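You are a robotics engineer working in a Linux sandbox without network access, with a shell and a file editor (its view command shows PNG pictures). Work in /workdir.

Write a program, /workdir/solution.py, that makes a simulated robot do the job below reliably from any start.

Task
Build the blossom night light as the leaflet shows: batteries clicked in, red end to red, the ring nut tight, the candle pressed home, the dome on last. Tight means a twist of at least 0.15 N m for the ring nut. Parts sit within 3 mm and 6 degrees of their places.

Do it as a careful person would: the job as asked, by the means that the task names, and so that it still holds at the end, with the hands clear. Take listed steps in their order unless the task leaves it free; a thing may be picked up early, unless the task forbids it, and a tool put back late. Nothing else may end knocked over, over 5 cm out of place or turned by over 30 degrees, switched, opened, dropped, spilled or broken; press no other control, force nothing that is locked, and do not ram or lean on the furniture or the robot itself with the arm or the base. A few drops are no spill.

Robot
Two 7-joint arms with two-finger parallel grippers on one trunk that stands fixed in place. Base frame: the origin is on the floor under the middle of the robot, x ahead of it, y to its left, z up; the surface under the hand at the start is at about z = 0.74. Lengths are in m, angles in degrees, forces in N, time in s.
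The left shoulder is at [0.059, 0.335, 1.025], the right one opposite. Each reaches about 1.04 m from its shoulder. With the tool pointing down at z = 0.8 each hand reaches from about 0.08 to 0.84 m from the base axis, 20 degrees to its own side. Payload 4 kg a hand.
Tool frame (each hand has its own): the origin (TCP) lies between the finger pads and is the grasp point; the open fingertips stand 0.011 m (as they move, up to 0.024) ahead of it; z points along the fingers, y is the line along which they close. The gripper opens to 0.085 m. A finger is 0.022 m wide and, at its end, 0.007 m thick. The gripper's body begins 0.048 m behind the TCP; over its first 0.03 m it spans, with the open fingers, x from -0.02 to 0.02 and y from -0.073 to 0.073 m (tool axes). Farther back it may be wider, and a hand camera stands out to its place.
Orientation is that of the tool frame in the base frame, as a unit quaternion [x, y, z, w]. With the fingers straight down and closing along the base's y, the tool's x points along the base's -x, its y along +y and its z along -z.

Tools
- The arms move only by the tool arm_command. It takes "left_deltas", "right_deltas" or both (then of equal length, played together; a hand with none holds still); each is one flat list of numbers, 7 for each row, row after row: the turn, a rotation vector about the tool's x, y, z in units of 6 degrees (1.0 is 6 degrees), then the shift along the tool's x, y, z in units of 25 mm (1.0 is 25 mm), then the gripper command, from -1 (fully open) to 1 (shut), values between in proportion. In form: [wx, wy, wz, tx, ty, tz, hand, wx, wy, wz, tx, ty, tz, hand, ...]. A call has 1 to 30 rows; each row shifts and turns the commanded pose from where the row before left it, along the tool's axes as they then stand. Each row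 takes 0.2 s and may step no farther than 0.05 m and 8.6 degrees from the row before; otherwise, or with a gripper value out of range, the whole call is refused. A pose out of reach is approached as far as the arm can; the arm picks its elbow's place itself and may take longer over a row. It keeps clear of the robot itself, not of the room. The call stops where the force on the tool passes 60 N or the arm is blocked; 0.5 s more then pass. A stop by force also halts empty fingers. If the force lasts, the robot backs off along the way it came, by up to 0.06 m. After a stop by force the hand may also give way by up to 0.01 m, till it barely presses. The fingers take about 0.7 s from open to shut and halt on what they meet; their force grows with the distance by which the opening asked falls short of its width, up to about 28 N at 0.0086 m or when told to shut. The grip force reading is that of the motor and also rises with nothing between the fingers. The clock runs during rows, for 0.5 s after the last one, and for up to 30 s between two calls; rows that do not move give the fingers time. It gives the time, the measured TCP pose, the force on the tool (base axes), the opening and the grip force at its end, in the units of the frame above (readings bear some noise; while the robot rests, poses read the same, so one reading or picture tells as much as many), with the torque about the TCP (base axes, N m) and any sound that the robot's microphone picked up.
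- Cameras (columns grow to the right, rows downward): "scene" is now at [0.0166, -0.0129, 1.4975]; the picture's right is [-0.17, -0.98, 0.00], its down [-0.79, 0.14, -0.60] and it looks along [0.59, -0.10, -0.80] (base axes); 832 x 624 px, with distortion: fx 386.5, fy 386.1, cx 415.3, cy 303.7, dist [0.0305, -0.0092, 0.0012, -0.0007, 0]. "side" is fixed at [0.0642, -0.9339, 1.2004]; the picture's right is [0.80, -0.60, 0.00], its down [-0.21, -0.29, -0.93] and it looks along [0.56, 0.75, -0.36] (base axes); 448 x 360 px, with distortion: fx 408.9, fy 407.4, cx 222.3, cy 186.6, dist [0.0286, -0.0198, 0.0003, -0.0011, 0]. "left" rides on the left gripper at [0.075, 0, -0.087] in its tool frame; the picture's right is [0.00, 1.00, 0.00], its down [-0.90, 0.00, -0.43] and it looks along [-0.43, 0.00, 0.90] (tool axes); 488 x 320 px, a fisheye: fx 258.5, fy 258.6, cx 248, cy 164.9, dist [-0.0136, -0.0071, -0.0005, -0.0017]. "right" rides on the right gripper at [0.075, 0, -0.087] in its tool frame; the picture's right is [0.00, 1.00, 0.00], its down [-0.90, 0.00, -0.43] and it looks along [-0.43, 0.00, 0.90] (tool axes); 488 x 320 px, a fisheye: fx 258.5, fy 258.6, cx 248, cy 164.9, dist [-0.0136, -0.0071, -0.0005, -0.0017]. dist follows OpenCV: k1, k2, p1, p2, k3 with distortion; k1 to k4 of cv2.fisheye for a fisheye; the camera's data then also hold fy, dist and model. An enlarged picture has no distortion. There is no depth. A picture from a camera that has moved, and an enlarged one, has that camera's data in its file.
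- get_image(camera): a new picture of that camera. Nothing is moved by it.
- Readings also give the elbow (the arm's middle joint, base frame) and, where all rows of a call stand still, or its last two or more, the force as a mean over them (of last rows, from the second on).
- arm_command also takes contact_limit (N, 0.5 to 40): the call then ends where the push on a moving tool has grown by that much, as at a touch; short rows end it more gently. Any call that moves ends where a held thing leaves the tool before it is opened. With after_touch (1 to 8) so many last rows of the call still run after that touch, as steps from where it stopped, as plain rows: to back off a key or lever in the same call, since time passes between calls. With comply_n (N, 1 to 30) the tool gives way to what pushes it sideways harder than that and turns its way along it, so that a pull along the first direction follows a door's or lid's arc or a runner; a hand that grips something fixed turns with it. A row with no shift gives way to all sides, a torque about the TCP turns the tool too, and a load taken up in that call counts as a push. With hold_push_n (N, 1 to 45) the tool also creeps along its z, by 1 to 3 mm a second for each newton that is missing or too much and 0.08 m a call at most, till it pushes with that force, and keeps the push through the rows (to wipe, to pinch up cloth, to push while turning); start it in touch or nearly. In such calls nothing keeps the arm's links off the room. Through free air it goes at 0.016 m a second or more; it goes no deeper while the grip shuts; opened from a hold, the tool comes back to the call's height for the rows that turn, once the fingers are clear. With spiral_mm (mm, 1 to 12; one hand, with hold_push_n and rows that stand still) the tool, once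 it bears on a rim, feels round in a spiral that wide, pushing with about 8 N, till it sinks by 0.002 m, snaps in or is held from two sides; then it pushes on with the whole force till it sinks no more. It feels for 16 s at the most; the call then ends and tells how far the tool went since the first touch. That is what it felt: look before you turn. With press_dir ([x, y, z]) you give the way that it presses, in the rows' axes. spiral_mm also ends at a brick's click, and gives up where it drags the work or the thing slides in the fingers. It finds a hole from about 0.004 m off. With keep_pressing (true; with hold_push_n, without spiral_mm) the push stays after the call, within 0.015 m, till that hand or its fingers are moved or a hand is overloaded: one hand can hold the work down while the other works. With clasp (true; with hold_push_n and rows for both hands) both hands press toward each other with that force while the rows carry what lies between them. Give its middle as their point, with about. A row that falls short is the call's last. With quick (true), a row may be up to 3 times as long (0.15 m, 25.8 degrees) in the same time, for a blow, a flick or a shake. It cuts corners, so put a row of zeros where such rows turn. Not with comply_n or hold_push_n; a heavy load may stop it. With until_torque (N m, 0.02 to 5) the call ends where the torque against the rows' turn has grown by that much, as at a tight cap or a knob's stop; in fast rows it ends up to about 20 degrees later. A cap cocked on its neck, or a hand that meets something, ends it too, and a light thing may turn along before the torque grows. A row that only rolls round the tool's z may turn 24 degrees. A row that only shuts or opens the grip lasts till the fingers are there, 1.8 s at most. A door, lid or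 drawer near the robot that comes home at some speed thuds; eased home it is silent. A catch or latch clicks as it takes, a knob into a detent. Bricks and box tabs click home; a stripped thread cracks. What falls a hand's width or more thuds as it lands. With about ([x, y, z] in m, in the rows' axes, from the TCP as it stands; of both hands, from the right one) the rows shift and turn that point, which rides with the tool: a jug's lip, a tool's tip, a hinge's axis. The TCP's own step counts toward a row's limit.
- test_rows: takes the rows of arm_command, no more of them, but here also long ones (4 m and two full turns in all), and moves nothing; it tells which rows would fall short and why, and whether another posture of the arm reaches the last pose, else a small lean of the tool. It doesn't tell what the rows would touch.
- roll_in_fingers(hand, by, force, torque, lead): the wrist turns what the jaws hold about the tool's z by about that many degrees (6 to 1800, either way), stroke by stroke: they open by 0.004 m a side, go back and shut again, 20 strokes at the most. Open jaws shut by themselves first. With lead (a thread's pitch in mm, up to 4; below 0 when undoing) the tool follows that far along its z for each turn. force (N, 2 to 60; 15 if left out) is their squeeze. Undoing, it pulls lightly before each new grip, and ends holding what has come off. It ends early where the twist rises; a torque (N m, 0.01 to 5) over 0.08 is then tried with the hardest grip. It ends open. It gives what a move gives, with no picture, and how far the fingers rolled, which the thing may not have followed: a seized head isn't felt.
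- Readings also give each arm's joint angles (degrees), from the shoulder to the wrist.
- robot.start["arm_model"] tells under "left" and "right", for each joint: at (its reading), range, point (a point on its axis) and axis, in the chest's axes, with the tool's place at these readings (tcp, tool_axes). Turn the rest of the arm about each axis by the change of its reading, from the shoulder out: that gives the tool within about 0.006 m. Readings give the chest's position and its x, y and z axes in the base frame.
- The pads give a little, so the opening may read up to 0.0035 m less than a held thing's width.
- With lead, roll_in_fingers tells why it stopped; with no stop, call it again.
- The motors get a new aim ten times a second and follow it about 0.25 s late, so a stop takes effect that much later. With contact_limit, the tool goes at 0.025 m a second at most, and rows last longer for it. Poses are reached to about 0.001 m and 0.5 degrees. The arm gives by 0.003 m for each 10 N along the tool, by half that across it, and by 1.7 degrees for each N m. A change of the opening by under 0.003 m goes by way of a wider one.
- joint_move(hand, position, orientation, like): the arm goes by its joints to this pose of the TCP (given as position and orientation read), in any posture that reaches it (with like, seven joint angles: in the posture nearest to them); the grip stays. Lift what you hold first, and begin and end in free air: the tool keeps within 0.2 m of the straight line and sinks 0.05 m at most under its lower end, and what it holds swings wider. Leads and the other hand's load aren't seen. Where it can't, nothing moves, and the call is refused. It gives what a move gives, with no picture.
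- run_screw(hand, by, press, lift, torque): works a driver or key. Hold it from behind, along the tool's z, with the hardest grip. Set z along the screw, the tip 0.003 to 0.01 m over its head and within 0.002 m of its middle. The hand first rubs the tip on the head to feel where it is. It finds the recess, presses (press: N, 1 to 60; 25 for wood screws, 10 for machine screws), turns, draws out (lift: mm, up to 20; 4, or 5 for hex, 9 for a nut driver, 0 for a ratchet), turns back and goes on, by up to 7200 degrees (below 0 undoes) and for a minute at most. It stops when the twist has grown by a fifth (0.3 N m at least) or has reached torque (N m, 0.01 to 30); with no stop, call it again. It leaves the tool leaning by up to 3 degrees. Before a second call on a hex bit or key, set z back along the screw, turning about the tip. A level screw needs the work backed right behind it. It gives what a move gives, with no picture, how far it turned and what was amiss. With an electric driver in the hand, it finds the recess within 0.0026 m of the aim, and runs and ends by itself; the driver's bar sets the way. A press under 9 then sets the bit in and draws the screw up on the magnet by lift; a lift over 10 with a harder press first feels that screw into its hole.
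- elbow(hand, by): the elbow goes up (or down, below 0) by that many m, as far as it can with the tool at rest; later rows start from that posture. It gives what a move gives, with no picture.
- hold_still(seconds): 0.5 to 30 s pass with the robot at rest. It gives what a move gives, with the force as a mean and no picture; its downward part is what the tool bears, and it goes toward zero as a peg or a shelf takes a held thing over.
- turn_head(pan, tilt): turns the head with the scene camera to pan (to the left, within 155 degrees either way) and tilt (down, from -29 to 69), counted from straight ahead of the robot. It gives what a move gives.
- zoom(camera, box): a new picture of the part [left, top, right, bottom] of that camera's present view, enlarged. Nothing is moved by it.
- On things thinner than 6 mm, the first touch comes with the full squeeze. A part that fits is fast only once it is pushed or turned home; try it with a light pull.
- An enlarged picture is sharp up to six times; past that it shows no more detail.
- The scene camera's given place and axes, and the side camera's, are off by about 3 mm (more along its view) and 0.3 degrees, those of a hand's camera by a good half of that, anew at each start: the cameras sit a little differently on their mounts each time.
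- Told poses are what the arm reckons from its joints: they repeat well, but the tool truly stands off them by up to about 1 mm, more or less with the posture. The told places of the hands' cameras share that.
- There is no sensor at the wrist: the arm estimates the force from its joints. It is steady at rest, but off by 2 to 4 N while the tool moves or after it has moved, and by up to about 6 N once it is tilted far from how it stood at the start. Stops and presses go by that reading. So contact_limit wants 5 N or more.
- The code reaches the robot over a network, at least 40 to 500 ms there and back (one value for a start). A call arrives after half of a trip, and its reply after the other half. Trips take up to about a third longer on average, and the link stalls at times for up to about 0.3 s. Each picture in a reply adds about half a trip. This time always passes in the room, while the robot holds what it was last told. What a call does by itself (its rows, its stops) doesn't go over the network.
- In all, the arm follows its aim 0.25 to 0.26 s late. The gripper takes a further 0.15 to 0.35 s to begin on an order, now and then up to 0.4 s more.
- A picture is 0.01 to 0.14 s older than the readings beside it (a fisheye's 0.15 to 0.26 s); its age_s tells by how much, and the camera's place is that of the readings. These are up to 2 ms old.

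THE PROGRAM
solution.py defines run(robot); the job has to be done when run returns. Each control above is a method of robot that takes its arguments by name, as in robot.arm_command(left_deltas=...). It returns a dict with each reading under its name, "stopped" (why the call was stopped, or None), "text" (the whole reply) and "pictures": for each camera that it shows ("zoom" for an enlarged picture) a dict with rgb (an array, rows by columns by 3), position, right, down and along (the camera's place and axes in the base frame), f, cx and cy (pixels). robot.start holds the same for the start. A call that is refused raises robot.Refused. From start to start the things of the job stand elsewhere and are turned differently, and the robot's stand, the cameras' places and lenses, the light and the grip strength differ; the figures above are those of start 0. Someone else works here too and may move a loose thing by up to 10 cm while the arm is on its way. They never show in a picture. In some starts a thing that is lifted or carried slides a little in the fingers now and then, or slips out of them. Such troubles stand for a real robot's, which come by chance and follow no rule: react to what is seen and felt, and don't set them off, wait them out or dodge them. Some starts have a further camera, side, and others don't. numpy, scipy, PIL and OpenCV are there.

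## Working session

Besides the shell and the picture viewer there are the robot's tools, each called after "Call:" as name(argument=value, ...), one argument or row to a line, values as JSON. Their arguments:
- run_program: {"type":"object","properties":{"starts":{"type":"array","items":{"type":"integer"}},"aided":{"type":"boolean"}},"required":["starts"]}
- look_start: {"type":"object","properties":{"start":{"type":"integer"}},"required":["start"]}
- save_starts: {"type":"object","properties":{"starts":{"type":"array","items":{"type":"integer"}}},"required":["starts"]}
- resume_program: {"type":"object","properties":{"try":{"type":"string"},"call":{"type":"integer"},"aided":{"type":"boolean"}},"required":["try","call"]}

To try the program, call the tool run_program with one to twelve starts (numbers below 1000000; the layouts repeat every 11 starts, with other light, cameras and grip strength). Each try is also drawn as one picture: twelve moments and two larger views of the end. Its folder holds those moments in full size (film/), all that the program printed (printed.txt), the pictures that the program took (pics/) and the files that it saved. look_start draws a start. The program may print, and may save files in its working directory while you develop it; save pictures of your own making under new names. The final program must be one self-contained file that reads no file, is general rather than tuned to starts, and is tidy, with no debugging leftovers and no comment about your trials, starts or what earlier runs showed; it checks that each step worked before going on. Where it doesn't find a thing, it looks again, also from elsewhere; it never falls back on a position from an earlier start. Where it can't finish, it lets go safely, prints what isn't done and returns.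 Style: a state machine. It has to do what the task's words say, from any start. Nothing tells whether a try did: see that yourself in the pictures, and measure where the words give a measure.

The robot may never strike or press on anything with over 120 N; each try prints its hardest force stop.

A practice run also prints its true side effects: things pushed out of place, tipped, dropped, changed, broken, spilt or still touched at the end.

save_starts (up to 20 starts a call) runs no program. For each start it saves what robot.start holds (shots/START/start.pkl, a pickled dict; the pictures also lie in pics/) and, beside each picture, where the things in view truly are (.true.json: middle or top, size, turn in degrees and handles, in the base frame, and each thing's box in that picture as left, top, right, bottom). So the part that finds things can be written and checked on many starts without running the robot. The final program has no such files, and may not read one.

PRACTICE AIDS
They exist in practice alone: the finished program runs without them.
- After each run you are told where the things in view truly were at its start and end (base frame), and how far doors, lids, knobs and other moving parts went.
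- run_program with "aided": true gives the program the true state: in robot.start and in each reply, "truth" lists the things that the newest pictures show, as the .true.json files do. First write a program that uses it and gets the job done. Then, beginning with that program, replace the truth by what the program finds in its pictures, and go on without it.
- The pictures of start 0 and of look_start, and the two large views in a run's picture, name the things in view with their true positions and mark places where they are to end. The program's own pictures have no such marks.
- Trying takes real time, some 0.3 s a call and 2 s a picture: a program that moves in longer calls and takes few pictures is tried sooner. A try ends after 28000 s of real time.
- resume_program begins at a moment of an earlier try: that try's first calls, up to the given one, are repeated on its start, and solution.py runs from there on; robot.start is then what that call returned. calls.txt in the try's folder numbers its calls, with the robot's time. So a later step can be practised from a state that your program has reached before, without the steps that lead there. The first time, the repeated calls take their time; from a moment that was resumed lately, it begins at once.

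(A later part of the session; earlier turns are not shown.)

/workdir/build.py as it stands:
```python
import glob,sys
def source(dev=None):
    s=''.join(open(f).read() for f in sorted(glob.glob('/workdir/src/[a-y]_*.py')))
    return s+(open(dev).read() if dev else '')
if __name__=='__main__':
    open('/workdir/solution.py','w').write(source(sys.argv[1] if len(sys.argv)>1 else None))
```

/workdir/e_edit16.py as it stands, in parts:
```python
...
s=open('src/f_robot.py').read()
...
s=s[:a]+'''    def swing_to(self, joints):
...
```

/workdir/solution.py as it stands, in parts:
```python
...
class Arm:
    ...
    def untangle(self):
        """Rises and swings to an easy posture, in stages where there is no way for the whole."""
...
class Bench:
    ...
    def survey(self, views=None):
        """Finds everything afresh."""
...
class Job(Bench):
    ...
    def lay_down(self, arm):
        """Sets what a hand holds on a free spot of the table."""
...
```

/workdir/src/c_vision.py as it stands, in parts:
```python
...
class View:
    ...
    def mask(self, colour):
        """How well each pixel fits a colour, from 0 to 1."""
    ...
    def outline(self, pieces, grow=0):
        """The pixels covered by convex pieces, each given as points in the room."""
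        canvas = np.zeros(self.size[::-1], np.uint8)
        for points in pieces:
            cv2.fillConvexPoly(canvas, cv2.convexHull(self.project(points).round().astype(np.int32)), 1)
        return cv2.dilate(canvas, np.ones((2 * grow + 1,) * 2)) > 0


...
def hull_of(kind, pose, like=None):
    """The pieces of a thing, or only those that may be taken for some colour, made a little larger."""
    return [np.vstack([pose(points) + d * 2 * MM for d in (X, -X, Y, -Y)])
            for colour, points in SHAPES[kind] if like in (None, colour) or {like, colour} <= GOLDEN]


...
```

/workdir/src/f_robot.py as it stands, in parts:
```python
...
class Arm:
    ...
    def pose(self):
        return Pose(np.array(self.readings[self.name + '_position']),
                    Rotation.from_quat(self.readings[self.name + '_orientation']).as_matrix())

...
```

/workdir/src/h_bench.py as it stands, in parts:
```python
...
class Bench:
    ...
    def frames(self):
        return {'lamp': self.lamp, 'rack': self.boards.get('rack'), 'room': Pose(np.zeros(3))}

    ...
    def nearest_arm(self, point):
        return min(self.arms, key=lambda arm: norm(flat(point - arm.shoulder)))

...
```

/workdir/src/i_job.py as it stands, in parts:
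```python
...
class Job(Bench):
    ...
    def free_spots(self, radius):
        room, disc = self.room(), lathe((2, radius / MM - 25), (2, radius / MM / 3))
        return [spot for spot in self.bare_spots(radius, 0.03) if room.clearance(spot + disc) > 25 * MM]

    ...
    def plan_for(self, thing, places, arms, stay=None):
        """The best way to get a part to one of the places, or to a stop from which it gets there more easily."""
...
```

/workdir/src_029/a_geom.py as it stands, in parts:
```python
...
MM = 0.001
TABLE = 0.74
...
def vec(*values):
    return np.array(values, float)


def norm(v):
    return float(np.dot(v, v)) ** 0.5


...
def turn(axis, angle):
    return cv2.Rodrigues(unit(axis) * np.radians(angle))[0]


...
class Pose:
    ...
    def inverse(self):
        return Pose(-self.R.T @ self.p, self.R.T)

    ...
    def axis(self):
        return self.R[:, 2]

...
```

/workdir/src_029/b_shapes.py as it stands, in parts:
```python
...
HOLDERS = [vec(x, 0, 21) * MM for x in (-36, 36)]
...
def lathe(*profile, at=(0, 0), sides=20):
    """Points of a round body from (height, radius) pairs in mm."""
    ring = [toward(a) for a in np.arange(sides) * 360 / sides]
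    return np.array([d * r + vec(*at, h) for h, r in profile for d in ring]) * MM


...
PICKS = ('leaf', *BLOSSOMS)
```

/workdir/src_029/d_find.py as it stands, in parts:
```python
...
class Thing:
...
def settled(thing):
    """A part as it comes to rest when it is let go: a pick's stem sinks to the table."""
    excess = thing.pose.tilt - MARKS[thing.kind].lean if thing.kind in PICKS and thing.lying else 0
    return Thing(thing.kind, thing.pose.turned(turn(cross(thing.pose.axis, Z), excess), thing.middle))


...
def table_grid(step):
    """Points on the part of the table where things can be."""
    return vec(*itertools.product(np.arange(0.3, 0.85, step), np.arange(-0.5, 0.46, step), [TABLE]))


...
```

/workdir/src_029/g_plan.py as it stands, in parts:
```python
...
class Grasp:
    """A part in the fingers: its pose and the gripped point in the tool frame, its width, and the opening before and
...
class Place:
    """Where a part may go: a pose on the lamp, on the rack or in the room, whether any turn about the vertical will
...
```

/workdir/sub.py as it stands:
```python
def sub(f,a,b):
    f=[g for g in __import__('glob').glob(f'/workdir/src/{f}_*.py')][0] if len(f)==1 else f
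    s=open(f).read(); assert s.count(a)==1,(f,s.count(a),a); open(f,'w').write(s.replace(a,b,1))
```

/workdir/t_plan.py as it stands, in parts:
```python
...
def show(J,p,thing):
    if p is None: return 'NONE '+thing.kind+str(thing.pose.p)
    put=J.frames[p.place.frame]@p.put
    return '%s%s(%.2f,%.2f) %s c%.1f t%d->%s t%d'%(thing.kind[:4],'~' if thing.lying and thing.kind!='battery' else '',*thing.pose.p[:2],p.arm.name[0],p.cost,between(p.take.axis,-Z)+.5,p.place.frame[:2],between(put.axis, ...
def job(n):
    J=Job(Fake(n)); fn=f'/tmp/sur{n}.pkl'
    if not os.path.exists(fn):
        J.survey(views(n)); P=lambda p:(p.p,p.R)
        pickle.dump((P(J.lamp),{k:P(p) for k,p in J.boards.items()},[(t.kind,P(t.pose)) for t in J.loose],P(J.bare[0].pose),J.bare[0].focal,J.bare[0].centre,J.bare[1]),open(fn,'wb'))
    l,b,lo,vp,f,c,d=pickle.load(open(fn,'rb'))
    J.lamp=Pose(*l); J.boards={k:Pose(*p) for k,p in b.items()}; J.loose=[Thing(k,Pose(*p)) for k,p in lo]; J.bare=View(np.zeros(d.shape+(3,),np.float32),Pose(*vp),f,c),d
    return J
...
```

```bash
cd /workdir && python3 - <<'E'
from sub import sub
sub('h', '''        bare = (overhead.mask('grey') * area > 0.5).astype(np.uint8)
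        self.bare = overhead, cv2.distanceTransform(bare, cv2.DIST_L2, 3) * MM
''', '''        self.bare = overhead, overhead.mask('grey') * area > 0.5
''')
sub('h', '''    def bare_spots(self, radius, step):
        """Points on the table round which the head camera saw nothing within a radius."""
        overhead, distance = self.bare
        spots = table_grid(step)
''', '''    def remove(self, thing):
        """Notes that a loose thing has been picked up, and that the table is bare where it lay on it."""
        self.loose.remove(thing)
        if thing.lowest < TABLE + 3 * MM:
            overhead, bare = self.bare
            bare |= overhead.outline(hull_of(thing.kind, thing.pose), 6)

    def bare_spots(self, radius, step):
        """Points on the table round which there is nothing within a radius, as far as the head camera saw."""
        overhead, bare = self.bare
        spots, distance = table_grid(step), cv2.distanceTransform(bare.astype(np.uint8), cv2.DIST_L2, 3) * MM
''')
sub('i', '''        self.loose.remove(thing)
        arm.held, grasp.closed''', '''        self.remove(thing)
        arm.held, grasp.closed''')
sub('i', '''        spots = self.free_spots(0.1 if arm.held.kind in ('deck', 'dome') else 0.06) or self.free_spots(0.04)
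        for spot in sorted(spots, key=lambda spot: norm(spot - vec(0.5, 0.15 * arm.side, TABLE))):
''', '''        radii, handy = (0.1, 0.08) * (arm.held.kind in ('deck', 'dome')) + (0.06, 0.04), vec(0.5, 0.15 * arm.side, TABLE)
        for spot in (spot for radius in radii for spot in sorted(self.free_spots(radius), key=lambda s: norm(s - handy))):
''')
sub('b', '''('dark', lathe((-25.3, 7.2), (8.7, 7.2), sides=12)), ('red', lathe((8.7, 7.2), (23.6, 7.2), sides=12))''',
 '''('dark', lathe((-25.8, 7.2), (8.2, 7.2), sides=12)), ('red', lathe((8.2, 7.2), (23.1, 7.2), sides=12))''')
sub('g', '''            grasp = Grasp(thing.kind, tool.inverse() @ gripped, local, way.width * MM, opening)
            shallowness = (1 - reach / MM / depths[0]) * (thing.kind in PICKS)
            yield way.cost + 1.4 * shallowness + grasp.blindness, tool, grasp
''', '''            grasp = Grasp(thing.kind, tool.inverse() @ gripped, local, way.width * MM, opening)
            shallowness = (1 - reach / MM / depths[0]) * (thing.kind in PICKS)
            # A battery's dark end hardly stands out from its holder, so the camera had better face the red one.
            murky = thing.kind == 'battery' and grasp.pose.axis[0] < -0.5
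            yield way.cost + 1.4 * shallowness + grasp.blindness + 3 * murky, tool, grasp
''')
E
grep -n "'dome'" src/b_shapes.py src/d_find.py | head; sed -n '/class Thing/,/^def /p' src/d_find.py; sed -n 30,60p t_plan.py; ls /tmp/sur*.pkl
```

```text
src/b_shapes.py:82:    'dome': KNOB + tube('gold', 78, 81, 0, 4, sides=24),
src/d_find.py:284:            pose, score = fit([Match('dome', view, pose, pixels=200)], pose, sliding())
class Thing:
    kind: str
    pose: Pose
    score: float = 1.0
    measured: bool = False

    @property
    def lying(self):
        return self.pose.tilt > 30

    @property
    def inverted(self):
        return self.pose.tilt > 140

    @property
    def middle(self):
        return self.pose(Z * MARKS[self.kind].height) if self.kind in MARKS else self.pose.p

    @property
    def lowest(self):
        return np.vstack(pieces_of(self.kind, self.pose))[:, 2].min()


@dataclass
class Mark:
    """The patch of colour that gives a loose part away, and how the part lies when it is on its side."""
    colour: str
    least: float
    height: float
    lean: float = 0.0


MARKS = {
    'pink': Mark('pink', 150, 46 * MM, 70), 'yellow': Mark('gold', 150, 46 * MM, 70),
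    'nut': Mark('brass', 150, 6 * MM), 'battery': Mark('red', 50, 17 * MM, 90),
    'leaf': Mark('green', 150, 28 * MM, 74), 'candle': Mark('flame', 25, 72 * MM, 90),
}
WANTED = {'pink': 2, 'yellow': 2, 'nut': 1, 'battery': 2, 'leaf': 4, 'candle': 1}


def support_height(point, fixtures):
                p=J.plan_for(thing,pbk[thing.kind],J.arms)
                if p: break
                out.append(show(J,p,thing))
            if p and (p.cost>limit or p.place.frame!='lamp' or k): out.append(show(J,p,thing)+(' %.0fs'%(time.time()-t0) if time.time()-t0>3 else ''))
            J.loose.remove(thing)
            if p is None: return None,thing
            if p.place.frame=='lamp': J.fitted[p.place.slot or thing.kind]=Thing(thing.kind,p.place.pose); return p,thing
            J.loose.append(settled(Thing(thing.kind,J.frames[p.place.frame]@p.place.pose)))
        out.append('LOOP')
    class Stop(Exception): pass
    def bring(pbk): do(pbk); raise Stop
    J.bring=bring
    for f in [J.fit_battery]*2+[J.fit_deck,J.fit_nut,J.fit_candle]+[J.fit_leaf]*4+[J.fit_blossom]*4+[J.fit_dome]:
        try: f()
        except Stop: pass
    return out
if __name__=='__main__':
  for n in [int(a) for a in sys.argv[1:]]:
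    J=job(n); print(n,'lamp',fv(J.lamp.p[:2],1,2),' | '.join(simulate(J,4.3)))
/tmp/sur0.pkl
/tmp/sur1.pkl
/tmp/sur10.pkl
/tmp/sur2.pkl
/tmp/sur3.pkl
/tmp/sur4.pkl
/tmp/sur5.pkl
/tmp/sur6.pkl
/tmp/sur7.pkl
/tmp/sur8.pkl
/tmp/sur9.pkl
```

```bash
cd /workdir && python3 - <<'E'
from sub import sub
sub('h', "overhead.outline(hull_of(thing.kind, thing.pose), 6)", "overhead.outline([np.vstack(hull_of(thing.kind, thing.pose))], 6)")
E
sed -i 's/Pose(\*vp),f,c),d$/Pose(*vp),f,c),d>0/' t_plan.py; cat > t_bat4.py <<'E'
from t_plan import *
for n in range(11):
    J=job(n); out=[]
    for i in range(2):
        places=[Place('lamp', Pose(h, turn(X, -90)), False, 21, slot=('battery', k)) for k,h in enumerate(HOLDERS) if ('battery',k) not in J.fitted]
        for k in range(3):
            owner=J.nearest_arm(J.lamp.p)
            thing=sorted((t for t in J.loose if t.kind=='battery'),key=lambda t:norm(t.middle-owner.shoulder))[0]
            p=J.plan_for(thing,places,J.arms); out.append(show(J,p,thing)+('' if not p else ' DARK' if p.grasp.pose.axis[0]<-.5 else '')); J.loose.remove(thing)
            if p and p.place.frame=='lamp': J.fitted[p.place.slot]=Thing('battery',p.place.pose)
            if not p or p.place.frame=='lamp': break
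            J.loose.append(settled(Thing('battery',J.frames[p.place.frame]@p.place.pose)))
    # room for the large parts
    for kind in ('deck','dome'):
        t=next(t for t in J.loose if t.kind==kind); J.remove(t)
        out.append(kind+' '+'/'.join(str(sum(abs(s[1]-t.pose.p[1])<.3 for s in J.free_spots(r))) for r in (.1,.08,.06)))
    print(n,' | '.join(out))
E
OMP_NUM_THREADS=1 python3 t_bat4.py
```

```text
0 batt(0.45,-0.07) l c4.4 t8->la t14 | batt(0.39,0.07) r c3.3 t0->la t12 | deck 30/54/79 | dome 55/75/91
1 batt(0.40,0.07) l c3.0 t0->la t12 | batt(0.38,0.28) r c4.5 t9->la t12 | deck 82/110/141 | dome 115/151/182
2 batt(0.43,-0.21) r c3.0 t0->la t12 | batt(0.42,0.12) l c3.1 t0->la t12 | deck 39/54/74 | dome 61/80/101
3 batt(0.79,-0.01) l c6.0 t18->la t17 | batt(0.63,0.23) r c7.3 t18->la t17 | deck 43/60/83 | dome 58/75/97
4 batt(0.40,0.03) r c2.9 t0->la t12 | batt(0.84,0.04) l c10.5 t40->ro t0 | batt(0.36,-0.05) r c3.0 t0->la t12 | deck 32/44/62 | dome 58/72/96
5 batt(0.41,0.26) l c2.9 t0->la t12 | batt(0.84,0.30) l c4.7 t12->la t10 | deck 65/89/117 | dome 95/129/155
6 batt(0.54,0.04) r c4.4 t0->la t12 | batt(0.59,0.33) l c4.2 t0->la t12 | deck 80/107/129 | dome 105/144/174
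7 batt(0.80,0.09) l c4.9 t12->la t10 | batt(0.85,0.07) l c18.3 t40->ro t40 | batt(0.39,-0.08) r c2.9 t0->la t12 | deck 29/49/73 | dome 46/63/83
8 batt(0.49,0.08) r c3.1 t0->la t12 | batt(0.48,0.29) l c3.0 t0->la t12 | deck 73/99/124 | dome 98/131/161
9 batt(0.58,0.09) r c6.5 t8->la t14 | batt(0.61,0.25) l c1.5 t0->ro t0 | batt(0.39,0.01) r c5.9 t18->la t17 | deck 61/97/137 | dome 112/137/163
10 batt(0.77,0.33) l c3.6 t8->la t14 | batt(0.89,0.23) l c7.4 t32->ro t0 | batt(0.42,-0.02) r c2.9 t0->la t12 | deck 68/91/110 | dome 71/105/132
```

```bash
cd /workdir && python3 build.py && awk 'length>120{print FILENAME": "FNR": "length}' src/*.py; python3 -m pyflakes solution.py 2>&1 | head; grep -n "def lay_down" -A20 src/i_job.py; grep -n "def watch_load" -A40 src/h_bench.py | tail -16
```

```text
src/i_job.py: 124: 121
src/i_job.py: 125: 122
python3.13: No module named pyflakes
120:    def lay_down(self, arm):
121-        """Sets what a hand holds on a free spot of the table."""
122-        part = arm.pose @ arm.held.pose
123-        lowest = Thing(arm.held.kind, part).lowest
124-        radii, handy = (0.1, 0.08) * (arm.held.kind in ('deck', 'dome')) + (0.06, 0.04), vec(0.5, 0.15 * arm.side, TABLE)
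125-        for spot in (spot for radius in radii for spot in sorted(self.free_spots(radius), key=lambda s: norm(s - handy))):
126-            facing = heading(spot - arm.shoulder) - heading(arm.pose.R[:, 0])
127-            tool = arm.pose.turned(turn(Z, facing), part.p) + level(spot - part.p, TABLE - lowest)
128-            cost = standing_cost(arm, tool, (arm.opening + 7 * MM,), Z * 0.1, self.room())
129-            if cost is not None and cost < 10:
130-                with arm.trying(tool):
131-                    self.go(arm, tool + Z * 0.1)
132-                    self.lower(arm, tool, 0.015, past=3 * MM)
133-                self.let_go(arm)
134-                return
135-        raise Hitch(f'there is no room to lay the {arm.held.kind} down')
136-
137-    # ---- getting a part to where it goes
138-
139-    def free_spots(self, radius):
140-        room, disc = self.room(), lathe((2, radius / MM - 25), (2, radius / MM / 3))
299-            freedoms += turns(pose.axis * 20)
300-        behind = [thing for thing in self.loose + self.built if thing.kind in MARKS] + [Thing('post', self.lamp)]
301-        in_front = [piece for thing in self.built for piece in hull_of(thing.kind, thing.pose) if grasp.kind in PICKS
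302-                    and thing.kind in PICKS + ('candle',) and view.depth(piece.mean(0)) < view.depth(pose(Z * 0.02))]
303-        matches = [Match(kind, view, pose, pixels=200 if large else 128, hidden=in_front, behind=behind)
304-                   for kind in [grasp.kind] + ['deck marks'] * (grasp.kind == 'deck')]
305-        before = np.mean([match.score(pose) for match in matches])
306-        pose, score = fit(matches, pose, freedoms, pivot)
307-        if score > max(before + 0.08, 0.4) or (score > 0.75 and (grasp.kind != 'candle' or since == 'sighted')):
308-            grasp.pose = tool.inverse() @ pose
309-        return view if score > 0.4 else None
310-
311-    def sight_axis(self, arm):
312-        """Finds which way a held pick or candle points by showing it to the head camera from two sides, as the hand's
313-        own camera looks nearly along it."""
314-        grasp, eye = arm.held, self.head.nominal.pose.p
```

```bash
cd /workdir && python3 - <<'E'
from sub import sub
sub('i', '''        radii, handy = (0.1, 0.08) * (arm.held.kind in ('deck', 'dome')) + (0.06, 0.04), vec(0.5, 0.15 * arm.side, TABLE)
        for spot in (spot for radius in radii for spot in sorted(self.free_spots(radius), key=lambda s: norm(s - handy))):
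''', '''        handy = vec(0.5, 0.15 * arm.side, TABLE)
        radii = (0.1, 0.08, 0.06, 0.04) if arm.held.kind in ('deck', 'dome') else (0.06, 0.04)
        choices = (sorted(self.free_spots(radius), key=lambda spot: norm(spot - handy)) for radius in radii)
        for spot in itertools.chain.from_iterable(choices):
''')
sub('i', '''            if arm.held:
                self.lay_down(arm)
        self.survey()
''', '''            if arm.held and arm.tangled and self.setbacks > 3:
                arm.untangle()
            if arm.held:
                self.lay_down(arm)
        self.survey()
''')
E
python3 build.py && awk 'length>120{print FILENAME": "FNR": "length}' src/*.py; python3 - <<'E'
import ast,re,collections
s=open('/workdir/solution.py').read(); t=ast.parse(s)
names=[n.name for n in ast.walk(t) if isinstance(n,(ast.FunctionDef,ast.ClassDef))]+[x.id for n in t.body if isinstance(n,ast.Assign) for tg in n.targets for x in ast.walk(tg) if isinstance(x,ast.Name)]
print([n for n in names if len(re.findall(r'\b'+n+r'\b',s))<2 and not n.startswith('__')])
print(len(s.split('\n')), 'overlay' in s, 'open(' in s)
E
head -30 solution.py; cp -r src src_031
```

```text
[]
2468 False False
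"""Builds the blossom night light with a two-armed robot.

The head camera finds the parts, the hand cameras measure each one before it is gripped, while it is held and after
it is let go, and a small planner picks the hand, the grip and, where needed, a stop on the way. Lengths are in
metres and angles in degrees, in the robot's base frame, unless a name says otherwise.
"""
import contextlib
import enum
import functools
import itertools
from dataclasses import dataclass, field

import cv2
import numpy as np
from scipy import ndimage, optimize
from scipy.spatial.transform import Rotation

# ---------------------------------------------------------------------------------------------------- geometry

MM = 0.001
TABLE = 0.74
X, Y, Z = np.eye(3)


def vec(*values):
    return np.array(values, float)


def norm(v):
    return float(np.dot(v, v)) ** 0.5
```

Call:
run_program(
  starts=[103,104,105,106,107,108,109,110,111,112,113],
)

```text
start 103: the program ran to its end; ended at 652 s after 427 calls; force stops 0; side effects: none; picture: runs/031_start103/film.png
truly, at the start (base frame, m): lamp base middle [0.575, -0.2, 0.772], turned -90.0 degrees; deck middle [0.449, -0.403, 0.751], turned -171.0 degrees; leaf pick middle [0.779, 0.202, 0.762], turned 18.0 degrees; blossom pick middle [0.755, 0.121, 0.766], turned 43.0 degrees; leaf pick middle [0.616, 0.013, 0.77], turned -90.0 degrees; blossom pick middle [0.595, 0.229, 0.766], turned -61.0 degrees; leaf pick middle [0.437, -0.126, 0.762], turned 162.0 degrees; blossom pick middle [0.719, -0.157, 0.766], turned -148.0 degrees; leaf pick middle [0.702, -0.259, 0.762], turned 81.0 degrees; blossom pick middle [0.416, 0.169, 0.766], turned 49.0 degrees; dome middle [0.682, -0.454, 0.817], turned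 -98.0 degrees; battery middle [0.409, 0.026, 0.747], turned 14.0 degrees; battery middle [0.847, 0.042, 0.747], turned 108.0 degrees; ring nut middle [0.375, -0.184, 0.745], turned 156.0 degrees; electric candle middle [0.536, 0.14, 0.791], turned 88.0 degrees; cell rest middle [0.533, 0.05, 0.75], turned -92.0 degrees
truly, at the end (base frame, m): lamp base middle [0.578, -0.201, 0.772], turned -103.0 degrees; deck middle [0.579, -0.201, 0.781], turned -103.0 degrees; leaf pick middle [0.526, -0.188, 0.792], turned -21.0 degrees; blossom pick middle [0.606, -0.244, 0.796], turned -143.0 degrees; leaf pick middle [0.567, -0.254, 0.792], turned -88.0 degrees; blossom pick middle [0.536, -0.228, 0.796], turned -110.0 degrees; leaf pick middle [0.592, -0.148, 0.792], turned 142.0 degrees; blossom pick middle [0.552, -0.158, 0.796], turned 167.0 degrees; leaf pick middle [0.632, -0.214, 0.792], turned 71.0 degrees; blossom pick middle [0.622, -0.174, 0.796], turned 64.0 degrees; dome middle [0.579, -0.202, 0.847], turned -68.0 degrees; battery middle [0.57, -0.236, 0.761], turned -102.0 degrees; battery middle [0.586, -0.166, 0.761], turned -103.0 degrees; ring nut middle [0.578, -0.201, 0.797], turned 106.0 degrees; electric candle middle [0.577, -0.201, 0.836], turned 73.0 degrees; teal t-shirt middle [0.693, -0.721, 0.772], its own corners (two of the hem, then the upper outer ends) [[0.614, -0.725, 0.741], [0.686, -0.717, 0.741], [0.742, -0.819, 0.741], [0.638, -0.644, 0.741]], the middle of its top edge [0.777, -0.743, 0.745], 20% lying open
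While clicking in the batteries: the battery left the fingers
The night light is built.

start 104: the program ran to its end; ended at 729 s after 509 calls; force stops 0; side effects: none; picture: runs/031_start104/film.png
truly, at the start (base frame, m): lamp base middle [0.581, -0.102, 0.772], turned -90.0 degrees; deck middle [0.472, -0.342, 0.751], turned 54.0 degrees; leaf pick middle [0.734, 0.158, 0.762], turned 48.0 degrees; blossom pick middle [0.554, 0.334, 0.766], turned 5.0 degrees; leaf pick middle [0.416, 0.073, 0.762], turned 28.0 degrees; blossom pick middle [0.783, 0.219, 0.766], turned 90.0 degrees; leaf pick middle [0.737, 0.008, 0.762], turned 94.0 degrees; blossom pick middle [0.727, -0.119, 0.766], turned -126.0 degrees; leaf pick middle [0.366, 0.337, 0.762], turned -16.0 degrees; blossom pick middle [0.639, 0.268, 0.751], turned 79.0 degrees; dome middle [0.692, -0.41, 0.817], turned -97.0 degrees; battery middle [0.842, 0.296, 0.747], turned -56.0 degrees; battery middle [0.414, 0.262, 0.747], turned -40.0 degrees; ring nut middle [0.423, 0.185, 0.745], turned -161.0 degrees; electric candle middle [0.515, 0.235, 0.791], turned 90.0 degrees; cell rest middle [0.515, 0.145, 0.75], turned -90.0 degrees
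truly, at the end (base frame, m): lamp base middle [0.585, -0.097, 0.772], turned -105.0 degrees; deck middle [0.585, -0.098, 0.781], turned -104.0 degrees; leaf pick middle [0.571, -0.15, 0.792], turned 39.0 degrees; blossom pick middle [0.611, -0.141, 0.796], turned 4.0 degrees; leaf pick middle [0.598, -0.045, 0.792], turned -2.0 degrees; blossom pick middle [0.629, -0.072, 0.796], turned -57.0 degrees; leaf pick middle [0.637, -0.112, 0.792], turned 90.0 degrees; blossom pick middle [0.559, -0.054, 0.796], turned -74.0 degrees; leaf pick middle [0.532, -0.085, 0.792], turned 32.0 degrees; blossom pick middle [0.541, -0.123, 0.796], turned 19.0 degrees; dome middle [0.584, -0.097, 0.847], turned -68.0 degrees; battery middle [0.576, -0.132, 0.761], turned -104.0 degrees; battery middle [0.594, -0.062, 0.761], turned -104.0 degrees; ring nut middle [0.585, -0.097, 0.797], turned -162.0 degrees; electric candle middle [0.584, -0.097, 0.835], turned 75.0 degrees; teal t-shirt middle [0.693, -0.621, 0.772], its own corners (two of the hem, then the upper outer ends) [[0.614, -0.625, 0.741], [0.686, -0.617, 0.741], [0.742, -0.719, 0.741], [0.638, -0.544, 0.741]], the middle of its top edge [0.777, -0.643, 0.745], 20% lying open
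While setting the ring nut on the post: the nut left the fingers
While setting the ring nut on the post: the fingers did not close on the nut
The night light is built.

start 105: the program ran to its end; ended at 754 s after 447 calls; force stops 0; side effects: none; picture: runs/031_start105/film.png
truly, at the start (base frame, m): lamp base middle [0.617, -0.096, 0.772], turned -91.0 degrees; deck middle [0.537, -0.389, 0.751], turned -72.0 degrees; leaf pick middle [0.638, 0.211, 0.762], turned -135.0 degrees; blossom pick middle [0.767, 0.294, 0.766], turned 146.0 degrees; leaf pick middle [0.481, -0.057, 0.762], turned 13.0 degrees; blossom pick middle [0.751, -0.018, 0.766], turned -31.0 degrees; leaf pick middle [0.777, 0.162, 0.762], turned -85.0 degrees; blossom pick middle [0.843, 0.17, 0.766], turned 39.0 degrees; leaf pick middle [0.695, -0.231, 0.762], turned -49.0 degrees; blossom pick middle [0.423, 0.117, 0.766], turned 147.0 degrees; dome middle [0.737, -0.364, 0.817], turned -87.0 degrees; battery middle [0.54, 0.036, 0.753], turned 64.0 degrees; battery middle [0.584, 0.327, 0.747], turned 105.0 degrees; ring nut middle [0.475, 0.297, 0.745], turned 153.0 degrees; electric candle middle [0.559, 0.225, 0.791], turned 90.0 degrees; cell rest middle [0.559, 0.135, 0.75], turned -90.0 degrees
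truly, at the end (base frame, m): lamp base middle [0.618, -0.1, 0.772], turned -102.0 degrees; deck middle [0.618, -0.1, 0.781], turned -101.0 degrees; leaf pick middle [0.608, -0.154, 0.792], turned 108.0 degrees; blossom pick middle [0.647, -0.142, 0.796], turned -29.0 degrees; leaf pick middle [0.566, -0.09, 0.792], turned 10.0 degrees; blossom pick middle [0.576, -0.128, 0.796], turned -5.0 degrees; leaf pick middle [0.671, -0.111, 0.792], turned -120.0 degrees; blossom pick middle [0.59, -0.058, 0.796], turned -66.0 degrees; leaf pick middle [0.629, -0.048, 0.792], turned -28.0 degrees; blossom pick middle [0.661, -0.072, 0.796], turned 74.0 degrees; dome middle [0.618, -0.101, 0.847], turned -57.0 degrees; battery middle [0.61, -0.136, 0.761], turned -102.0 degrees; battery middle [0.625, -0.065, 0.761], turned -102.0 degrees; ring nut middle [0.618, -0.1, 0.797], turned 127.0 degrees; electric candle middle [0.617, -0.101, 0.835], turned 78.0 degrees; teal t-shirt middle [0.743, -0.621, 0.772], its own corners (two of the hem, then the upper outer ends) [[0.664, -0.625, 0.741], [0.736, -0.617, 0.741], [0.792, -0.719, 0.741], [0.688, -0.544, 0.741]], the middle of its top edge [0.827, -0.643, 0.745], 20% lying open
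The night light is built.

start 106: the program ran to its end; ended at 670 s after 420 calls; force stops 0; side effects: none; picture: runs/031_start106/film.png
truly, at the start (base frame, m): lamp base middle [0.576, -0.187, 0.772], turned -93.0 degrees; deck middle [0.487, -0.429, 0.751], turned 4.0 degrees; leaf pick middle [0.502, 0.204, 0.762], turned 139.0 degrees; blossom pick middle [0.716, -0.055, 0.766], turned -57.0 degrees; leaf pick middle [0.596, 0.261, 0.762], turned 29.0 degrees; blossom pick middle [0.727, -0.212, 0.766], turned -127.0 degrees; leaf pick middle [0.732, -0.346, 0.762], turned 82.0 degrees; blossom pick middle [0.421, 0.017, 0.766], turned -142.0 degrees; leaf pick middle [0.337, 0.148, 0.762], turned -162.0 degrees; blossom pick middle [0.678, 0.194, 0.766], turned 118.0 degrees; dome middle [0.693, -0.513, 0.817], turned -89.0 degrees; battery middle [0.852, 0.066, 0.747], turned -22.0 degrees; battery middle [0.794, 0.085, 0.747], turned -153.0 degrees; ring nut middle [0.403, -0.293, 0.745], turned -176.0 degrees; electric candle middle [0.515, 0.135, 0.791], turned 90.0 degrees; cell rest middle [0.515, 0.045, 0.75], turned -90.0 degrees
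truly, at the end (base frame, m): lamp base middle [0.582, -0.184, 0.772], turned -115.0 degrees; deck middle [0.583, -0.184, 0.781], turned -117.0 degrees; leaf pick middle [0.534, -0.16, 0.792], turned 130.0 degrees; blossom pick middle [0.599, -0.232, 0.796], turned 163.0 degrees; leaf pick middle [0.631, -0.208, 0.792], turned -13.0 degrees; blossom pick middle [0.631, -0.168, 0.796], turned 17.0 degrees; leaf pick middle [0.559, -0.232, 0.792], turned 106.0 degrees; blossom pick middle [0.567, -0.136, 0.796], turned -161.0 degrees; leaf pick middle [0.607, -0.136, 0.792], turned 165.0 degrees; blossom pick middle [0.535, -0.2, 0.796], turned 92.0 degrees; dome middle [0.584, -0.183, 0.847], turned -44.0 degrees; battery middle [0.567, -0.216, 0.761], turned -116.0 degrees; battery middle [0.598, -0.152, 0.761], turned -115.0 degrees; ring nut middle [0.582, -0.184, 0.797], turned 136.0 degrees; electric candle middle [0.583, -0.184, 0.835], turned 61.0 degrees; teal t-shirt middle [0.693, -0.72, 0.772], its own corners (two of the hem, then the upper outer ends) [[0.614, -0.725, 0.741], [0.686, -0.716, 0.741], [0.743, -0.819, 0.741], [0.639, -0.644, 0.741]], the middle of its top edge [0.777, -0.743, 0.745], 20% lying open
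The night light is built.

start 107: the program ran to its end; ended at 765 s after 442 calls; force stops 0; side effects: none; picture: runs/031_start107/film.png
truly, at the start (base frame, m): lamp base middle [0.625, -0.1, 0.772], turned -90.0 degrees; deck middle [0.507, -0.337, 0.751], turned -159.0 degrees; leaf pick middle [0.665, 0.359, 0.762], turned 38.0 degrees; blossom pick middle [0.753, 0.243, 0.766], turned -20.0 degrees; leaf pick middle [0.451, -0.093, 0.762], turned 19.0 degrees; blossom pick middle [0.761, -0.038, 0.766], turned 28.0 degrees; leaf pick middle [0.716, -0.23, 0.762], turned -89.0 degrees; blossom pick middle [0.665, 0.051, 0.774], turned -87.0 degrees; leaf pick middle [0.559, 0.322, 0.762], turned -58.0 degrees; blossom pick middle [0.424, 0.191, 0.766], turned -105.0 degrees; dome middle [0.736, -0.376, 0.817], turned -90.0 degrees; battery middle [0.476, 0.299, 0.747], turned 130.0 degrees; battery middle [0.489, 0.086, 0.747], turned -50.0 degrees; ring nut middle [0.816, 0.171, 0.745], turned 171.0 degrees; electric candle middle [0.567, 0.221, 0.791], turned 89.0 degrees; cell rest middle [0.566, 0.131, 0.75], turned -91.0 degrees
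truly, at the end (base frame, m): lamp base middle [0.628, -0.102, 0.772], turned -103.0 degrees; deck middle [0.628, -0.103, 0.781], turned -103.0 degrees; leaf pick middle [0.68, -0.115, 0.792], turned -142.0 degrees; blossom pick middle [0.655, -0.145, 0.796], turned -178.0 degrees; leaf pick middle [0.64, -0.05, 0.792], turned 19.0 degrees; blossom pick middle [0.586, -0.13, 0.796], turned 5.0 degrees; leaf pick middle [0.617, -0.156, 0.792], turned -77.0 degrees; blossom pick middle [0.601, -0.061, 0.796], turned -172.0 degrees; leaf pick middle [0.575, -0.091, 0.792], turned -85.0 degrees; blossom pick middle [0.671, -0.076, 0.796], turned 150.0 degrees; dome middle [0.628, -0.103, 0.847], turned -60.0 degrees; battery middle [0.636, -0.067, 0.761], turned -103.0 degrees; battery middle [0.619, -0.137, 0.761], turned -103.0 degrees; ring nut middle [0.628, -0.102, 0.797], turned 41.0 degrees; electric candle middle [0.628, -0.103, 0.836], turned 74.0 degrees; teal t-shirt middle [0.743, -0.621, 0.772], its own corners (two of the hem, then the upper outer ends) [[0.664, -0.625, 0.741], [0.736, -0.617, 0.741], [0.792, -0.719, 0.741], [0.688, -0.544, 0.741]], the middle of its top edge [0.827, -0.643, 0.745], 20% lying open
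The night light is built.

start 108: the program ran to its end; ended at 765 s after 454 calls; force stops 0; side effects: none; picture: runs/031_start108/film.png
truly, at the start (base frame, m): lamp base middle [0.695, -0.136, 0.772], turned -3.0 degrees; deck middle [0.45, -0.207, 0.751], turned 81.0 degrees; leaf pick middle [0.828, 0.128, 0.762], turned -76.0 degrees; blossom pick middle [0.923, 0.203, 0.766], turned 140.0 degrees; leaf pick middle [0.693, 0.289, 0.762], turned -115.0 degrees; blossom pick middle [0.594, 0.331, 0.766], turned 103.0 degrees; leaf pick middle [0.433, 0.192, 0.762], turned 150.0 degrees; blossom pick middle [0.44, 0.087, 0.766], turned 96.0 degrees; leaf pick middle [0.785, 0.192, 0.762], turned 116.0 degrees; blossom pick middle [0.461, -0.062, 0.766], turned -83.0 degrees; dome middle [0.65, -0.461, 0.817], turned 0.0 degrees; battery middle [0.578, 0.09, 0.753], turned -163.0 degrees; battery middle [0.607, 0.252, 0.747], turned -116.0 degrees; ring nut middle [0.556, -0.079, 0.745], turned -162.0 degrees; electric candle middle [0.584, 0.184, 0.791], turned 84.0 degrees; cell rest middle [0.575, 0.094, 0.75], turned -96.0 degrees
truly, at the end (base frame, m): lamp base middle [0.7, -0.142, 0.772], turned -13.0 degrees; deck middle [0.701, -0.142, 0.781], turned -13.0 degrees; leaf pick middle [0.713, -0.089, 0.792], turned -94.0 degrees; blossom pick middle [0.744, -0.114, 0.796], turned 83.0 degrees; leaf pick middle [0.648, -0.129, 0.792], turned -97.0 degrees; blossom pick middle [0.727, -0.185, 0.796], turned 97.0 degrees; leaf pick middle [0.689, -0.195, 0.792], turned 108.0 degrees; blossom pick middle [0.659, -0.169, 0.796], turned 155.0 degrees; leaf pick middle [0.754, -0.154, 0.792], turned 116.0 degrees; blossom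 pick middle [0.674, -0.099, 0.796], turned -128.0 degrees; dome middle [0.701, -0.143, 0.847], turned 30.0 degrees; battery middle [0.665, -0.133, 0.761], turned -13.0 degrees; battery middle [0.736, -0.15, 0.762], turned -15.0 degrees; ring nut middle [0.7, -0.142, 0.797], turned -119.0 degrees; electric candle middle [0.699, -0.14, 0.836], turned 54.0 degrees; teal t-shirt middle [0.743, -0.671, 0.772], its own corners (two of the hem, then the upper outer ends) [[0.664, -0.675, 0.741], [0.736, -0.667, 0.741], [0.792, -0.769, 0.741], [0.688, -0.594, 0.741]], the middle of its top edge [0.827, -0.693, 0.745], 20% lying open
The night light is built.

start 109: the program ran to its end; ended at 824 s after 493 calls; force stops 0; side effects: none; picture: runs/031_start109/film.png
truly, at the start (base frame, m): lamp base middle [0.593, -0.13, 0.772], turned -88.0 degrees; deck middle [0.451, -0.379, 0.751], turned 154.0 degrees; leaf pick middle [0.668, 0.331, 0.762], turned -4.0 degrees; blossom pick middle [0.522, 0.298, 0.766], turned 83.0 degrees; leaf pick middle [0.713, 0.262, 0.749], turned 118.0 degrees; blossom pick middle [0.731, -0.07, 0.766], turned 11.0 degrees; leaf pick middle [0.668, -0.288, 0.762], turned 67.0 degrees; blossom pick middle [0.603, -0.266, 0.766], turned 86.0 degrees; leaf pick middle [0.426, 0.225, 0.762], turned -155.0 degrees; blossom pick middle [0.607, 0.154, 0.774], turned -91.0 degrees; dome middle [0.766, -0.413, 0.817], turned -93.0 degrees; battery middle [0.763, 0.331, 0.747], turned 136.0 degrees; battery middle [0.883, 0.237, 0.747], turned 35.0 degrees; ring nut middle [0.395, 0.087, 0.745], turned -66.0 degrees; electric candle middle [0.515, 0.235, 0.791], turned 90.0 degrees; cell rest middle [0.515, 0.145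, 0.75], turned -90.0 degrees
truly, at the end (base frame, m): lamp base middle [0.591, -0.124, 0.772], turned -109.0 degrees; deck middle [0.592, -0.123, 0.781], turned -109.0 degrees; leaf pick middle [0.574, -0.174, 0.792], turned 173.0 degrees; blossom pick middle [0.614, -0.168, 0.796], turned -127.0 degrees; leaf pick middle [0.643, -0.141, 0.792], turned 170.0 degrees; blossom pick middle [0.637, -0.101, 0.796], turned 179.0 degrees; leaf pick middle [0.61, -0.073, 0.792], turned 87.0 degrees; blossom pick middle [0.569, -0.078, 0.796], turned 19.0 degrees; leaf pick middle [0.541, -0.106, 0.792], turned -155.0 degrees; blossom pick middle [0.547, -0.145, 0.796], turned -127.0 degrees; dome middle [0.592, -0.123, 0.847], turned -63.0 degrees; battery middle [0.603, -0.09, 0.761], turned -108.0 degrees; battery middle [0.58, -0.158, 0.761], turned -108.0 degrees; ring nut middle [0.591, -0.124, 0.797], turned -132.0 degrees; electric candle middle [0.591, -0.122, 0.836], turned 75.0 degrees; teal t-shirt middle [0.693, -0.62, 0.772], its own corners (two of the hem, then the upper outer ends) [[0.614, -0.625, 0.741], [0.686, -0.616, 0.741], [0.743, -0.719, 0.741], [0.638, -0.544, 0.741]], the middle of its top edge [0.777, -0.643, 0.745], 20% lying open
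While setting the ring nut on the post: the fingers did not close on the nut
While planting the blossoms: the fingers did not close on the yellow
The night light is built.

start 110: the program ran to its end; ended at 658 s after 440 calls; force stops 0; side effects: none; picture: runs/031_start110/film.png
truly, at the start (base frame, m): lamp base middle [0.643, -0.197, 0.772], turned -91.0 degrees; deck middle [0.467, -0.4, 0.751], turned 83.0 degrees; leaf pick middle [0.363, 0.161, 0.762], turned -103.0 degrees; blossom pick middle [0.628, 0.257, 0.766], turned 108.0 degrees; leaf pick middle [0.776, 0.053, 0.762], turned -121.0 degrees; blossom pick middle [0.717, 0.017, 0.751], turned -122.0 degrees; leaf pick middle [0.466, -0.228, 0.762], turned 78.0 degrees; blossom pick middle [0.476, -0.149, 0.766], turned -148.0 degrees; leaf pick middle [0.664, 0.086, 0.77], turned -91.0 degrees; blossom pick middle [0.48, 0.257, 0.766], turned 114.0 degrees; dome middle [0.655, -0.491, 0.817], turned -95.0 degrees; battery middle [0.45, -0.065, 0.747], turned -19.0 degrees; battery middle [0.388, 0.077, 0.747], turned -126.0 degrees; ring nut middle [0.729, 0.112, 0.745], turned 120.0 degrees; electric candle middle [0.517, 0.121, 0.791], turned 89.0 degrees; cell rest middle [0.516, 0.031, 0.75], turned -91.0 degrees
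truly, at the end (base frame, m): lamp base middle [0.646, -0.188, 0.772], turned -101.0 degrees; deck middle [0.647, -0.188, 0.781], turned -102.0 degrees; leaf pick middle [0.635, -0.24, 0.792], turned -145.0 degrees; blossom pick middle [0.618, -0.146, 0.796], turned 8.0 degrees; leaf pick middle [0.7, -0.199, 0.792], turned -7.0 degrees; blossom pick middle [0.689, -0.16, 0.796], turned 89.0 degrees; leaf pick middle [0.657, -0.135, 0.792], turned 64.0 degrees; blossom pick middle [0.675, -0.23, 0.796], turned -157.0 degrees; leaf pick middle [0.593, -0.177, 0.792], turned -92.0 degrees; blossom pick middle [0.604, -0.216, 0.796], turned 83.0 degrees; dome middle [0.647, -0.187, 0.847], turned -65.0 degrees; battery middle [0.653, -0.153, 0.762], turned 77.0 degrees; battery middle [0.639, -0.223, 0.761], turned -102.0 degrees; ring nut middle [0.646, -0.188, 0.797], turned -13.0 degrees; electric candle middle [0.646, -0.188, 0.835], turned 60.0 degrees; teal t-shirt middle [0.693, -0.72, 0.772], its own corners (two of the hem, then the upper outer ends) [[0.614, -0.725, 0.741], [0.686, -0.716, 0.741], [0.743, -0.819, 0.741], [0.639, -0.644, 0.741]], the middle of its top edge [0.777, -0.743, 0.745], 20% lying open
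The night light is built.

start 111: the program ran to its end; ended at 1002 s after 599 calls; force stops 0; side effects: none; picture: runs/031_start111/film.png
truly, at the start (base frame, m): lamp base middle [0.582, -0.044, 0.772], turned -88.0 degrees; deck middle [0.47, -0.293, 0.751], turned 163.0 degrees; leaf pick middle [0.773, 0.285, 0.762], turned 170.0 degrees; blossom pick middle [0.616, 0.1, 0.774], turned 43.0 degrees; leaf pick middle [0.719, 0.045, 0.762], turned -7.0 degrees; blossom pick middle [0.438, 0.367, 0.766], turned 118.0 degrees; leaf pick middle [0.723, -0.134, 0.762], turned 28.0 degrees; blossom pick middle [0.827, 0.226, 0.766], turned 166.0 degrees; leaf pick middle [0.684, 0.227, 0.77], turned -90.0 degrees; blossom pick middle [0.627, 0.4, 0.766], turned 102.0 degrees; dome middle [0.694, -0.363, 0.817], turned -84.0 degrees; battery middle [0.406, 0.07, 0.747], turned -144.0 degrees; battery middle [0.379, 0.283, 0.747], turned -5.0 degrees; ring nut middle [0.515, 0.173, 0.751], turned -29.0 degrees; electric candle middle [0.515, 0.285, 0.791], turned 90.0 degrees; cell rest middle [0.515, 0.195, 0.75], turned -90.0 degrees
truly, at the end (base frame, m): lamp base middle [0.584, -0.041, 0.772], turned -100.0 degrees; deck middle [0.585, -0.041, 0.781], turned -100.0 degrees; leaf pick middle [0.532, -0.032, 0.792], turned 119.0 degrees; blossom pick middle [0.556, 0.001, 0.796], turned -67.0 degrees; leaf pick middle [0.576, -0.093, 0.792], turned -25.0 degrees; blossom pick middle [0.543, -0.07, 0.796], turned 169.0 degrees; leaf pick middle [0.594, 0.012, 0.792], turned 59.0 degrees; blossom pick middle [0.614, -0.082, 0.796], turned -75.0 degrees; leaf pick middle [0.639, -0.05, 0.792], turned -124.0 degrees; blossom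 pick middle [0.627, -0.012, 0.796], turned -88.0 degrees; dome middle [0.585, -0.04, 0.847], turned -54.0 degrees; battery middle [0.59, -0.006, 0.761], turned -100.0 degrees; battery middle [0.578, -0.077, 0.761], turned -101.0 degrees; ring nut middle [0.584, -0.041, 0.797], turned -56.0 degrees; electric candle middle [0.584, -0.04, 0.835], turned 74.0 degrees; teal t-shirt middle [0.693, -0.571, 0.772], its own corners (two of the hem, then the upper outer ends) [[0.614, -0.575, 0.741], [0.686, -0.567, 0.741], [0.742, -0.669, 0.741], [0.638, -0.494, 0.741]], the middle of its top edge [0.777, -0.593, 0.745], 20% lying open
While planting the blossoms: the fingers did not close on the yellow
While planting the blossoms: the yellow pick does not find its hole
While planting the blossoms: the right arm did not get where it was sent (stopped in row 2 (right hand): the arm was blocked (hand on something outside); the commanded pose is now the measured one)
While planting the blossoms: there is no room to lay the yellow down
While planting the blossoms: there is no room to lay the yellow down
The night light is built.

start 112: the program ran to its end; ended at 680 s after 422 calls; force stops 0; side effects: none; picture: runs/031_start112/film.png
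truly, at the start (base frame, m): lamp base middle [0.575, -0.2, 0.772], turned -90.0 degrees; deck middle [0.54, -0.413, 0.751], turned -85.0 degrees; leaf pick middle [0.814, 0.156, 0.762], turned 165.0 degrees; blossom pick middle [0.597, 0.237, 0.766], turned -19.0 degrees; leaf pick middle [0.718, -0.047, 0.762], turned -176.0 degrees; blossom pick middle [0.473, 0.249, 0.766], turned -137.0 degrees; leaf pick middle [0.421, -0.1, 0.762], turned 155.0 degrees; blossom pick middle [0.326, -0.117, 0.766], turned 74.0 degrees; leaf pick middle [0.736, 0.241, 0.762], turned -8.0 degrees; blossom pick middle [0.564, 0.039, 0.753], turned -167.0 degrees; dome middle [0.72, -0.508, 0.817], turned -80.0 degrees; battery middle [0.42, 0.111, 0.747], turned -24.0 degrees; battery middle [0.425, -0.213, 0.747], turned 38.0 degrees; ring nut middle [0.406, 0.065, 0.745], turned -174.0 degrees; electric candle middle [0.515, 0.135, 0.791], turned 90.0 degrees; cell rest middle [0.515, 0.045, 0.75], turned -90.0 degrees
truly, at the end (base frame, m): lamp base middle [0.578, -0.206, 0.772], turned -103.0 degrees; deck middle [0.578, -0.206, 0.781], turned -102.0 degrees; leaf pick middle [0.631, -0.218, 0.792], turned -179.0 degrees; blossom pick middle [0.606, -0.249, 0.796], turned -165.0 degrees; leaf pick middle [0.525, -0.195, 0.792], turned -157.0 degrees; blossom pick middle [0.535, -0.234, 0.796], turned -27.0 degrees; leaf pick middle [0.59, -0.154, 0.792], turned 140.0 degrees; blossom pick middle [0.551, -0.163, 0.796], turned -1.0 degrees; leaf pick middle [0.567, -0.259, 0.792], turned -46.0 degrees; blossom pick middle [0.621, -0.179, 0.796], turned 141.0 degrees; dome middle [0.579, -0.207, 0.847], turned -35.0 degrees; battery middle [0.586, -0.171, 0.761],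 turned 76.0 degrees; battery middle [0.569, -0.241, 0.761], turned -103.0 degrees; ring nut middle [0.578, -0.206, 0.797], turned 124.0 degrees; electric candle middle [0.578, -0.206, 0.835], turned 61.0 degrees; teal t-shirt middle [0.693, -0.72, 0.772], its own corners (two of the hem, then the upper outer ends) [[0.614, -0.725, 0.741], [0.686, -0.716, 0.741], [0.743, -0.819, 0.741], [0.639, -0.644, 0.741]], the middle of its top edge [0.777, -0.743, 0.745], 20% lying open
The night light is built.

start 113: the program ran to its end; ended at 882 s after 572 calls; force stops 0; side effects: none; picture: runs/031_start113/film.png
truly, at the start (base frame, m): lamp base middle [0.644, -0.201, 0.772], turned -86.0 degrees; deck middle [0.524, -0.431, 0.751], turned 63.0 degrees; leaf pick middle [0.748, 0.24, 0.762], turned 59.0 degrees; blossom pick middle [0.677, 0.215, 0.766], turned 166.0 degrees; leaf pick middle [0.83, 0.06, 0.762], turned -18.0 degrees; blossom pick middle [0.403, 0.129, 0.766], turned -173.0 degrees; leaf pick middle [0.496, -0.142, 0.762], turned -4.0 degrees; blossom pick middle [0.717, -0.344, 0.766], turned -33.0 degrees; leaf pick middle [0.424, -0.1, 0.762], turned 97.0 degrees; blossom pick middle [0.437, -0.215, 0.766], turned -79.0 degrees; dome middle [0.745, -0.475, 0.817], turned -90.0 degrees; battery middle [0.783, -0.005, 0.747], turned -163.0 degrees; battery middle [0.625, 0.243, 0.747], turned 3.0 degrees; ring nut middle [0.559, 0.207, 0.745], turned -130.0 degrees; electric candle middle [0.565, 0.135, 0.791], turned 90.0 degrees; cell rest middle [0.565, 0.045, 0.75], turned -90.0 degrees
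truly, at the end (base frame, m): lamp base middle [0.646, -0.2, 0.772], turned -98.0 degrees; deck middle [0.646, -0.2, 0.781], turned -97.0 degrees; leaf pick middle [0.593, -0.192, 0.792], turned 1.0 degrees; blossom pick middle [0.678, -0.24, 0.796], turned 160.0 degrees; leaf pick middle [0.7, -0.206, 0.792], turned -29.0 degrees; blossom pick middle [0.607, -0.23, 0.796], turned -152.0 degrees; leaf pick middle [0.64, -0.253, 0.792], turned -41.0 degrees; blossom pick middle [0.615, -0.16, 0.796], turned -86.0 degrees; leaf pick middle [0.654, -0.146, 0.792], turned 68.0 degrees; blossom pick middle [0.686, -0.169, 0.796], turned 37.0 degrees; dome middle [0.647, -0.199, 0.847], turned -60.0 degrees; battery middle [0.651, -0.164, 0.762], turned -99.0 degrees; battery middle [0.641, -0.235, 0.761], turned -99.0 degrees; ring nut middle [0.646, -0.2, 0.797], turned -146.0 degrees; electric candle middle [0.646, -0.199, 0.836], turned 62.0 degrees; teal t-shirt middle [0.743, -0.72, 0.772], its own corners (two of the hem, then the upper outer ends) [[0.664, -0.725, 0.741], [0.736, -0.716, 0.741], [0.793, -0.819, 0.741], [0.689, -0.644, 0.741]], the middle of its top edge [0.827, -0.743, 0.745], 20% lying open
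While setting the ring nut on the post: the nut left the fingers
While setting the ring nut on the post: the nut left the fingers
While setting the ring nut on the post: the fingers did not close on the nut
While planting the leaves: the leaf left the fingers
The night light is built.
```

```bash
cd /workdir; cat sh.py | head -20; awk '{print}' runs/031_start111/calls.txt | sed -n '1,3p' | cut -c1-200; grep -n 'blocked\|joint_move' runs/031_start111/calls.txt | cut -c1-200; cat runs/031_start111/printed.txt | cut -c1-100; ls runs/031_start111/pics | wc -l
```

```text
"""sh.py out cols size run idx-range… : sheet of the program's own zoom pictures (by order number of zooms, or file numbers with f prefix)"""
import sys,glob,cv2,numpy as np,os
out,cols,size,run=sys.argv[1],int(sys.argv[2]),int(sys.argv[3]),sys.argv[4]
d=glob.glob(f'runs/{run}*')[0]
calls=[l.split() for l in open(d+'/calls.txt')]
zc=[int(l[0]) for l in calls if l[-1]=='zoom']
files=sorted(glob.glob(d+'/pics/*_zoom.png'),key=lambda f:int(os.path.basename(f).split('_')[0]))
m=dict(zip(zc,files))
want=[]
for a in sys.argv[5:]:
    if '-' in a:
        lo,hi=map(int,a.split('-')); want+=[c for c in zc if lo<=c<=hi]
    else: want.append(int(a))
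ims=[]
for c in want:
    im=cv2.imread(m[c]); s=size/max(im.shape[:2]); im=cv2.resize(im,None,fx=s,fy=s,interpolation=cv2.INTER_AREA)
    b=np.zeros((size,size,3),np.uint8); b[:im.shape[0],:im.shape[1]]=im
    cv2.putText(b,str(c),(3,14),0,.5,(0,255,255),1); ims.append(b)
while len(ims)%cols: ims.append(np.zeros((size,size,3),np.uint8))
cv2.imwrite(out,np.vstack([np.hstack(ims[i:i+cols]) for i in range(0,len(ims),cols)]))
1 1.2 s turn_head
2 1.4 s get_image
3 9.5 s joint_move
3:3 9.5 s joint_move
520:520 859.6 s joint_move
While planting the blossoms: the fingers did not close on the yellow
While planting the blossoms: the yellow pick does not find its hole
While planting the blossoms: the right arm did not get where it was sent (stopped in row 2 (right ha
While planting the blossoms: there is no room to lay the yellow down
While planting the blossoms: there is no room to lay the yellow down
The night light is built.
394
```

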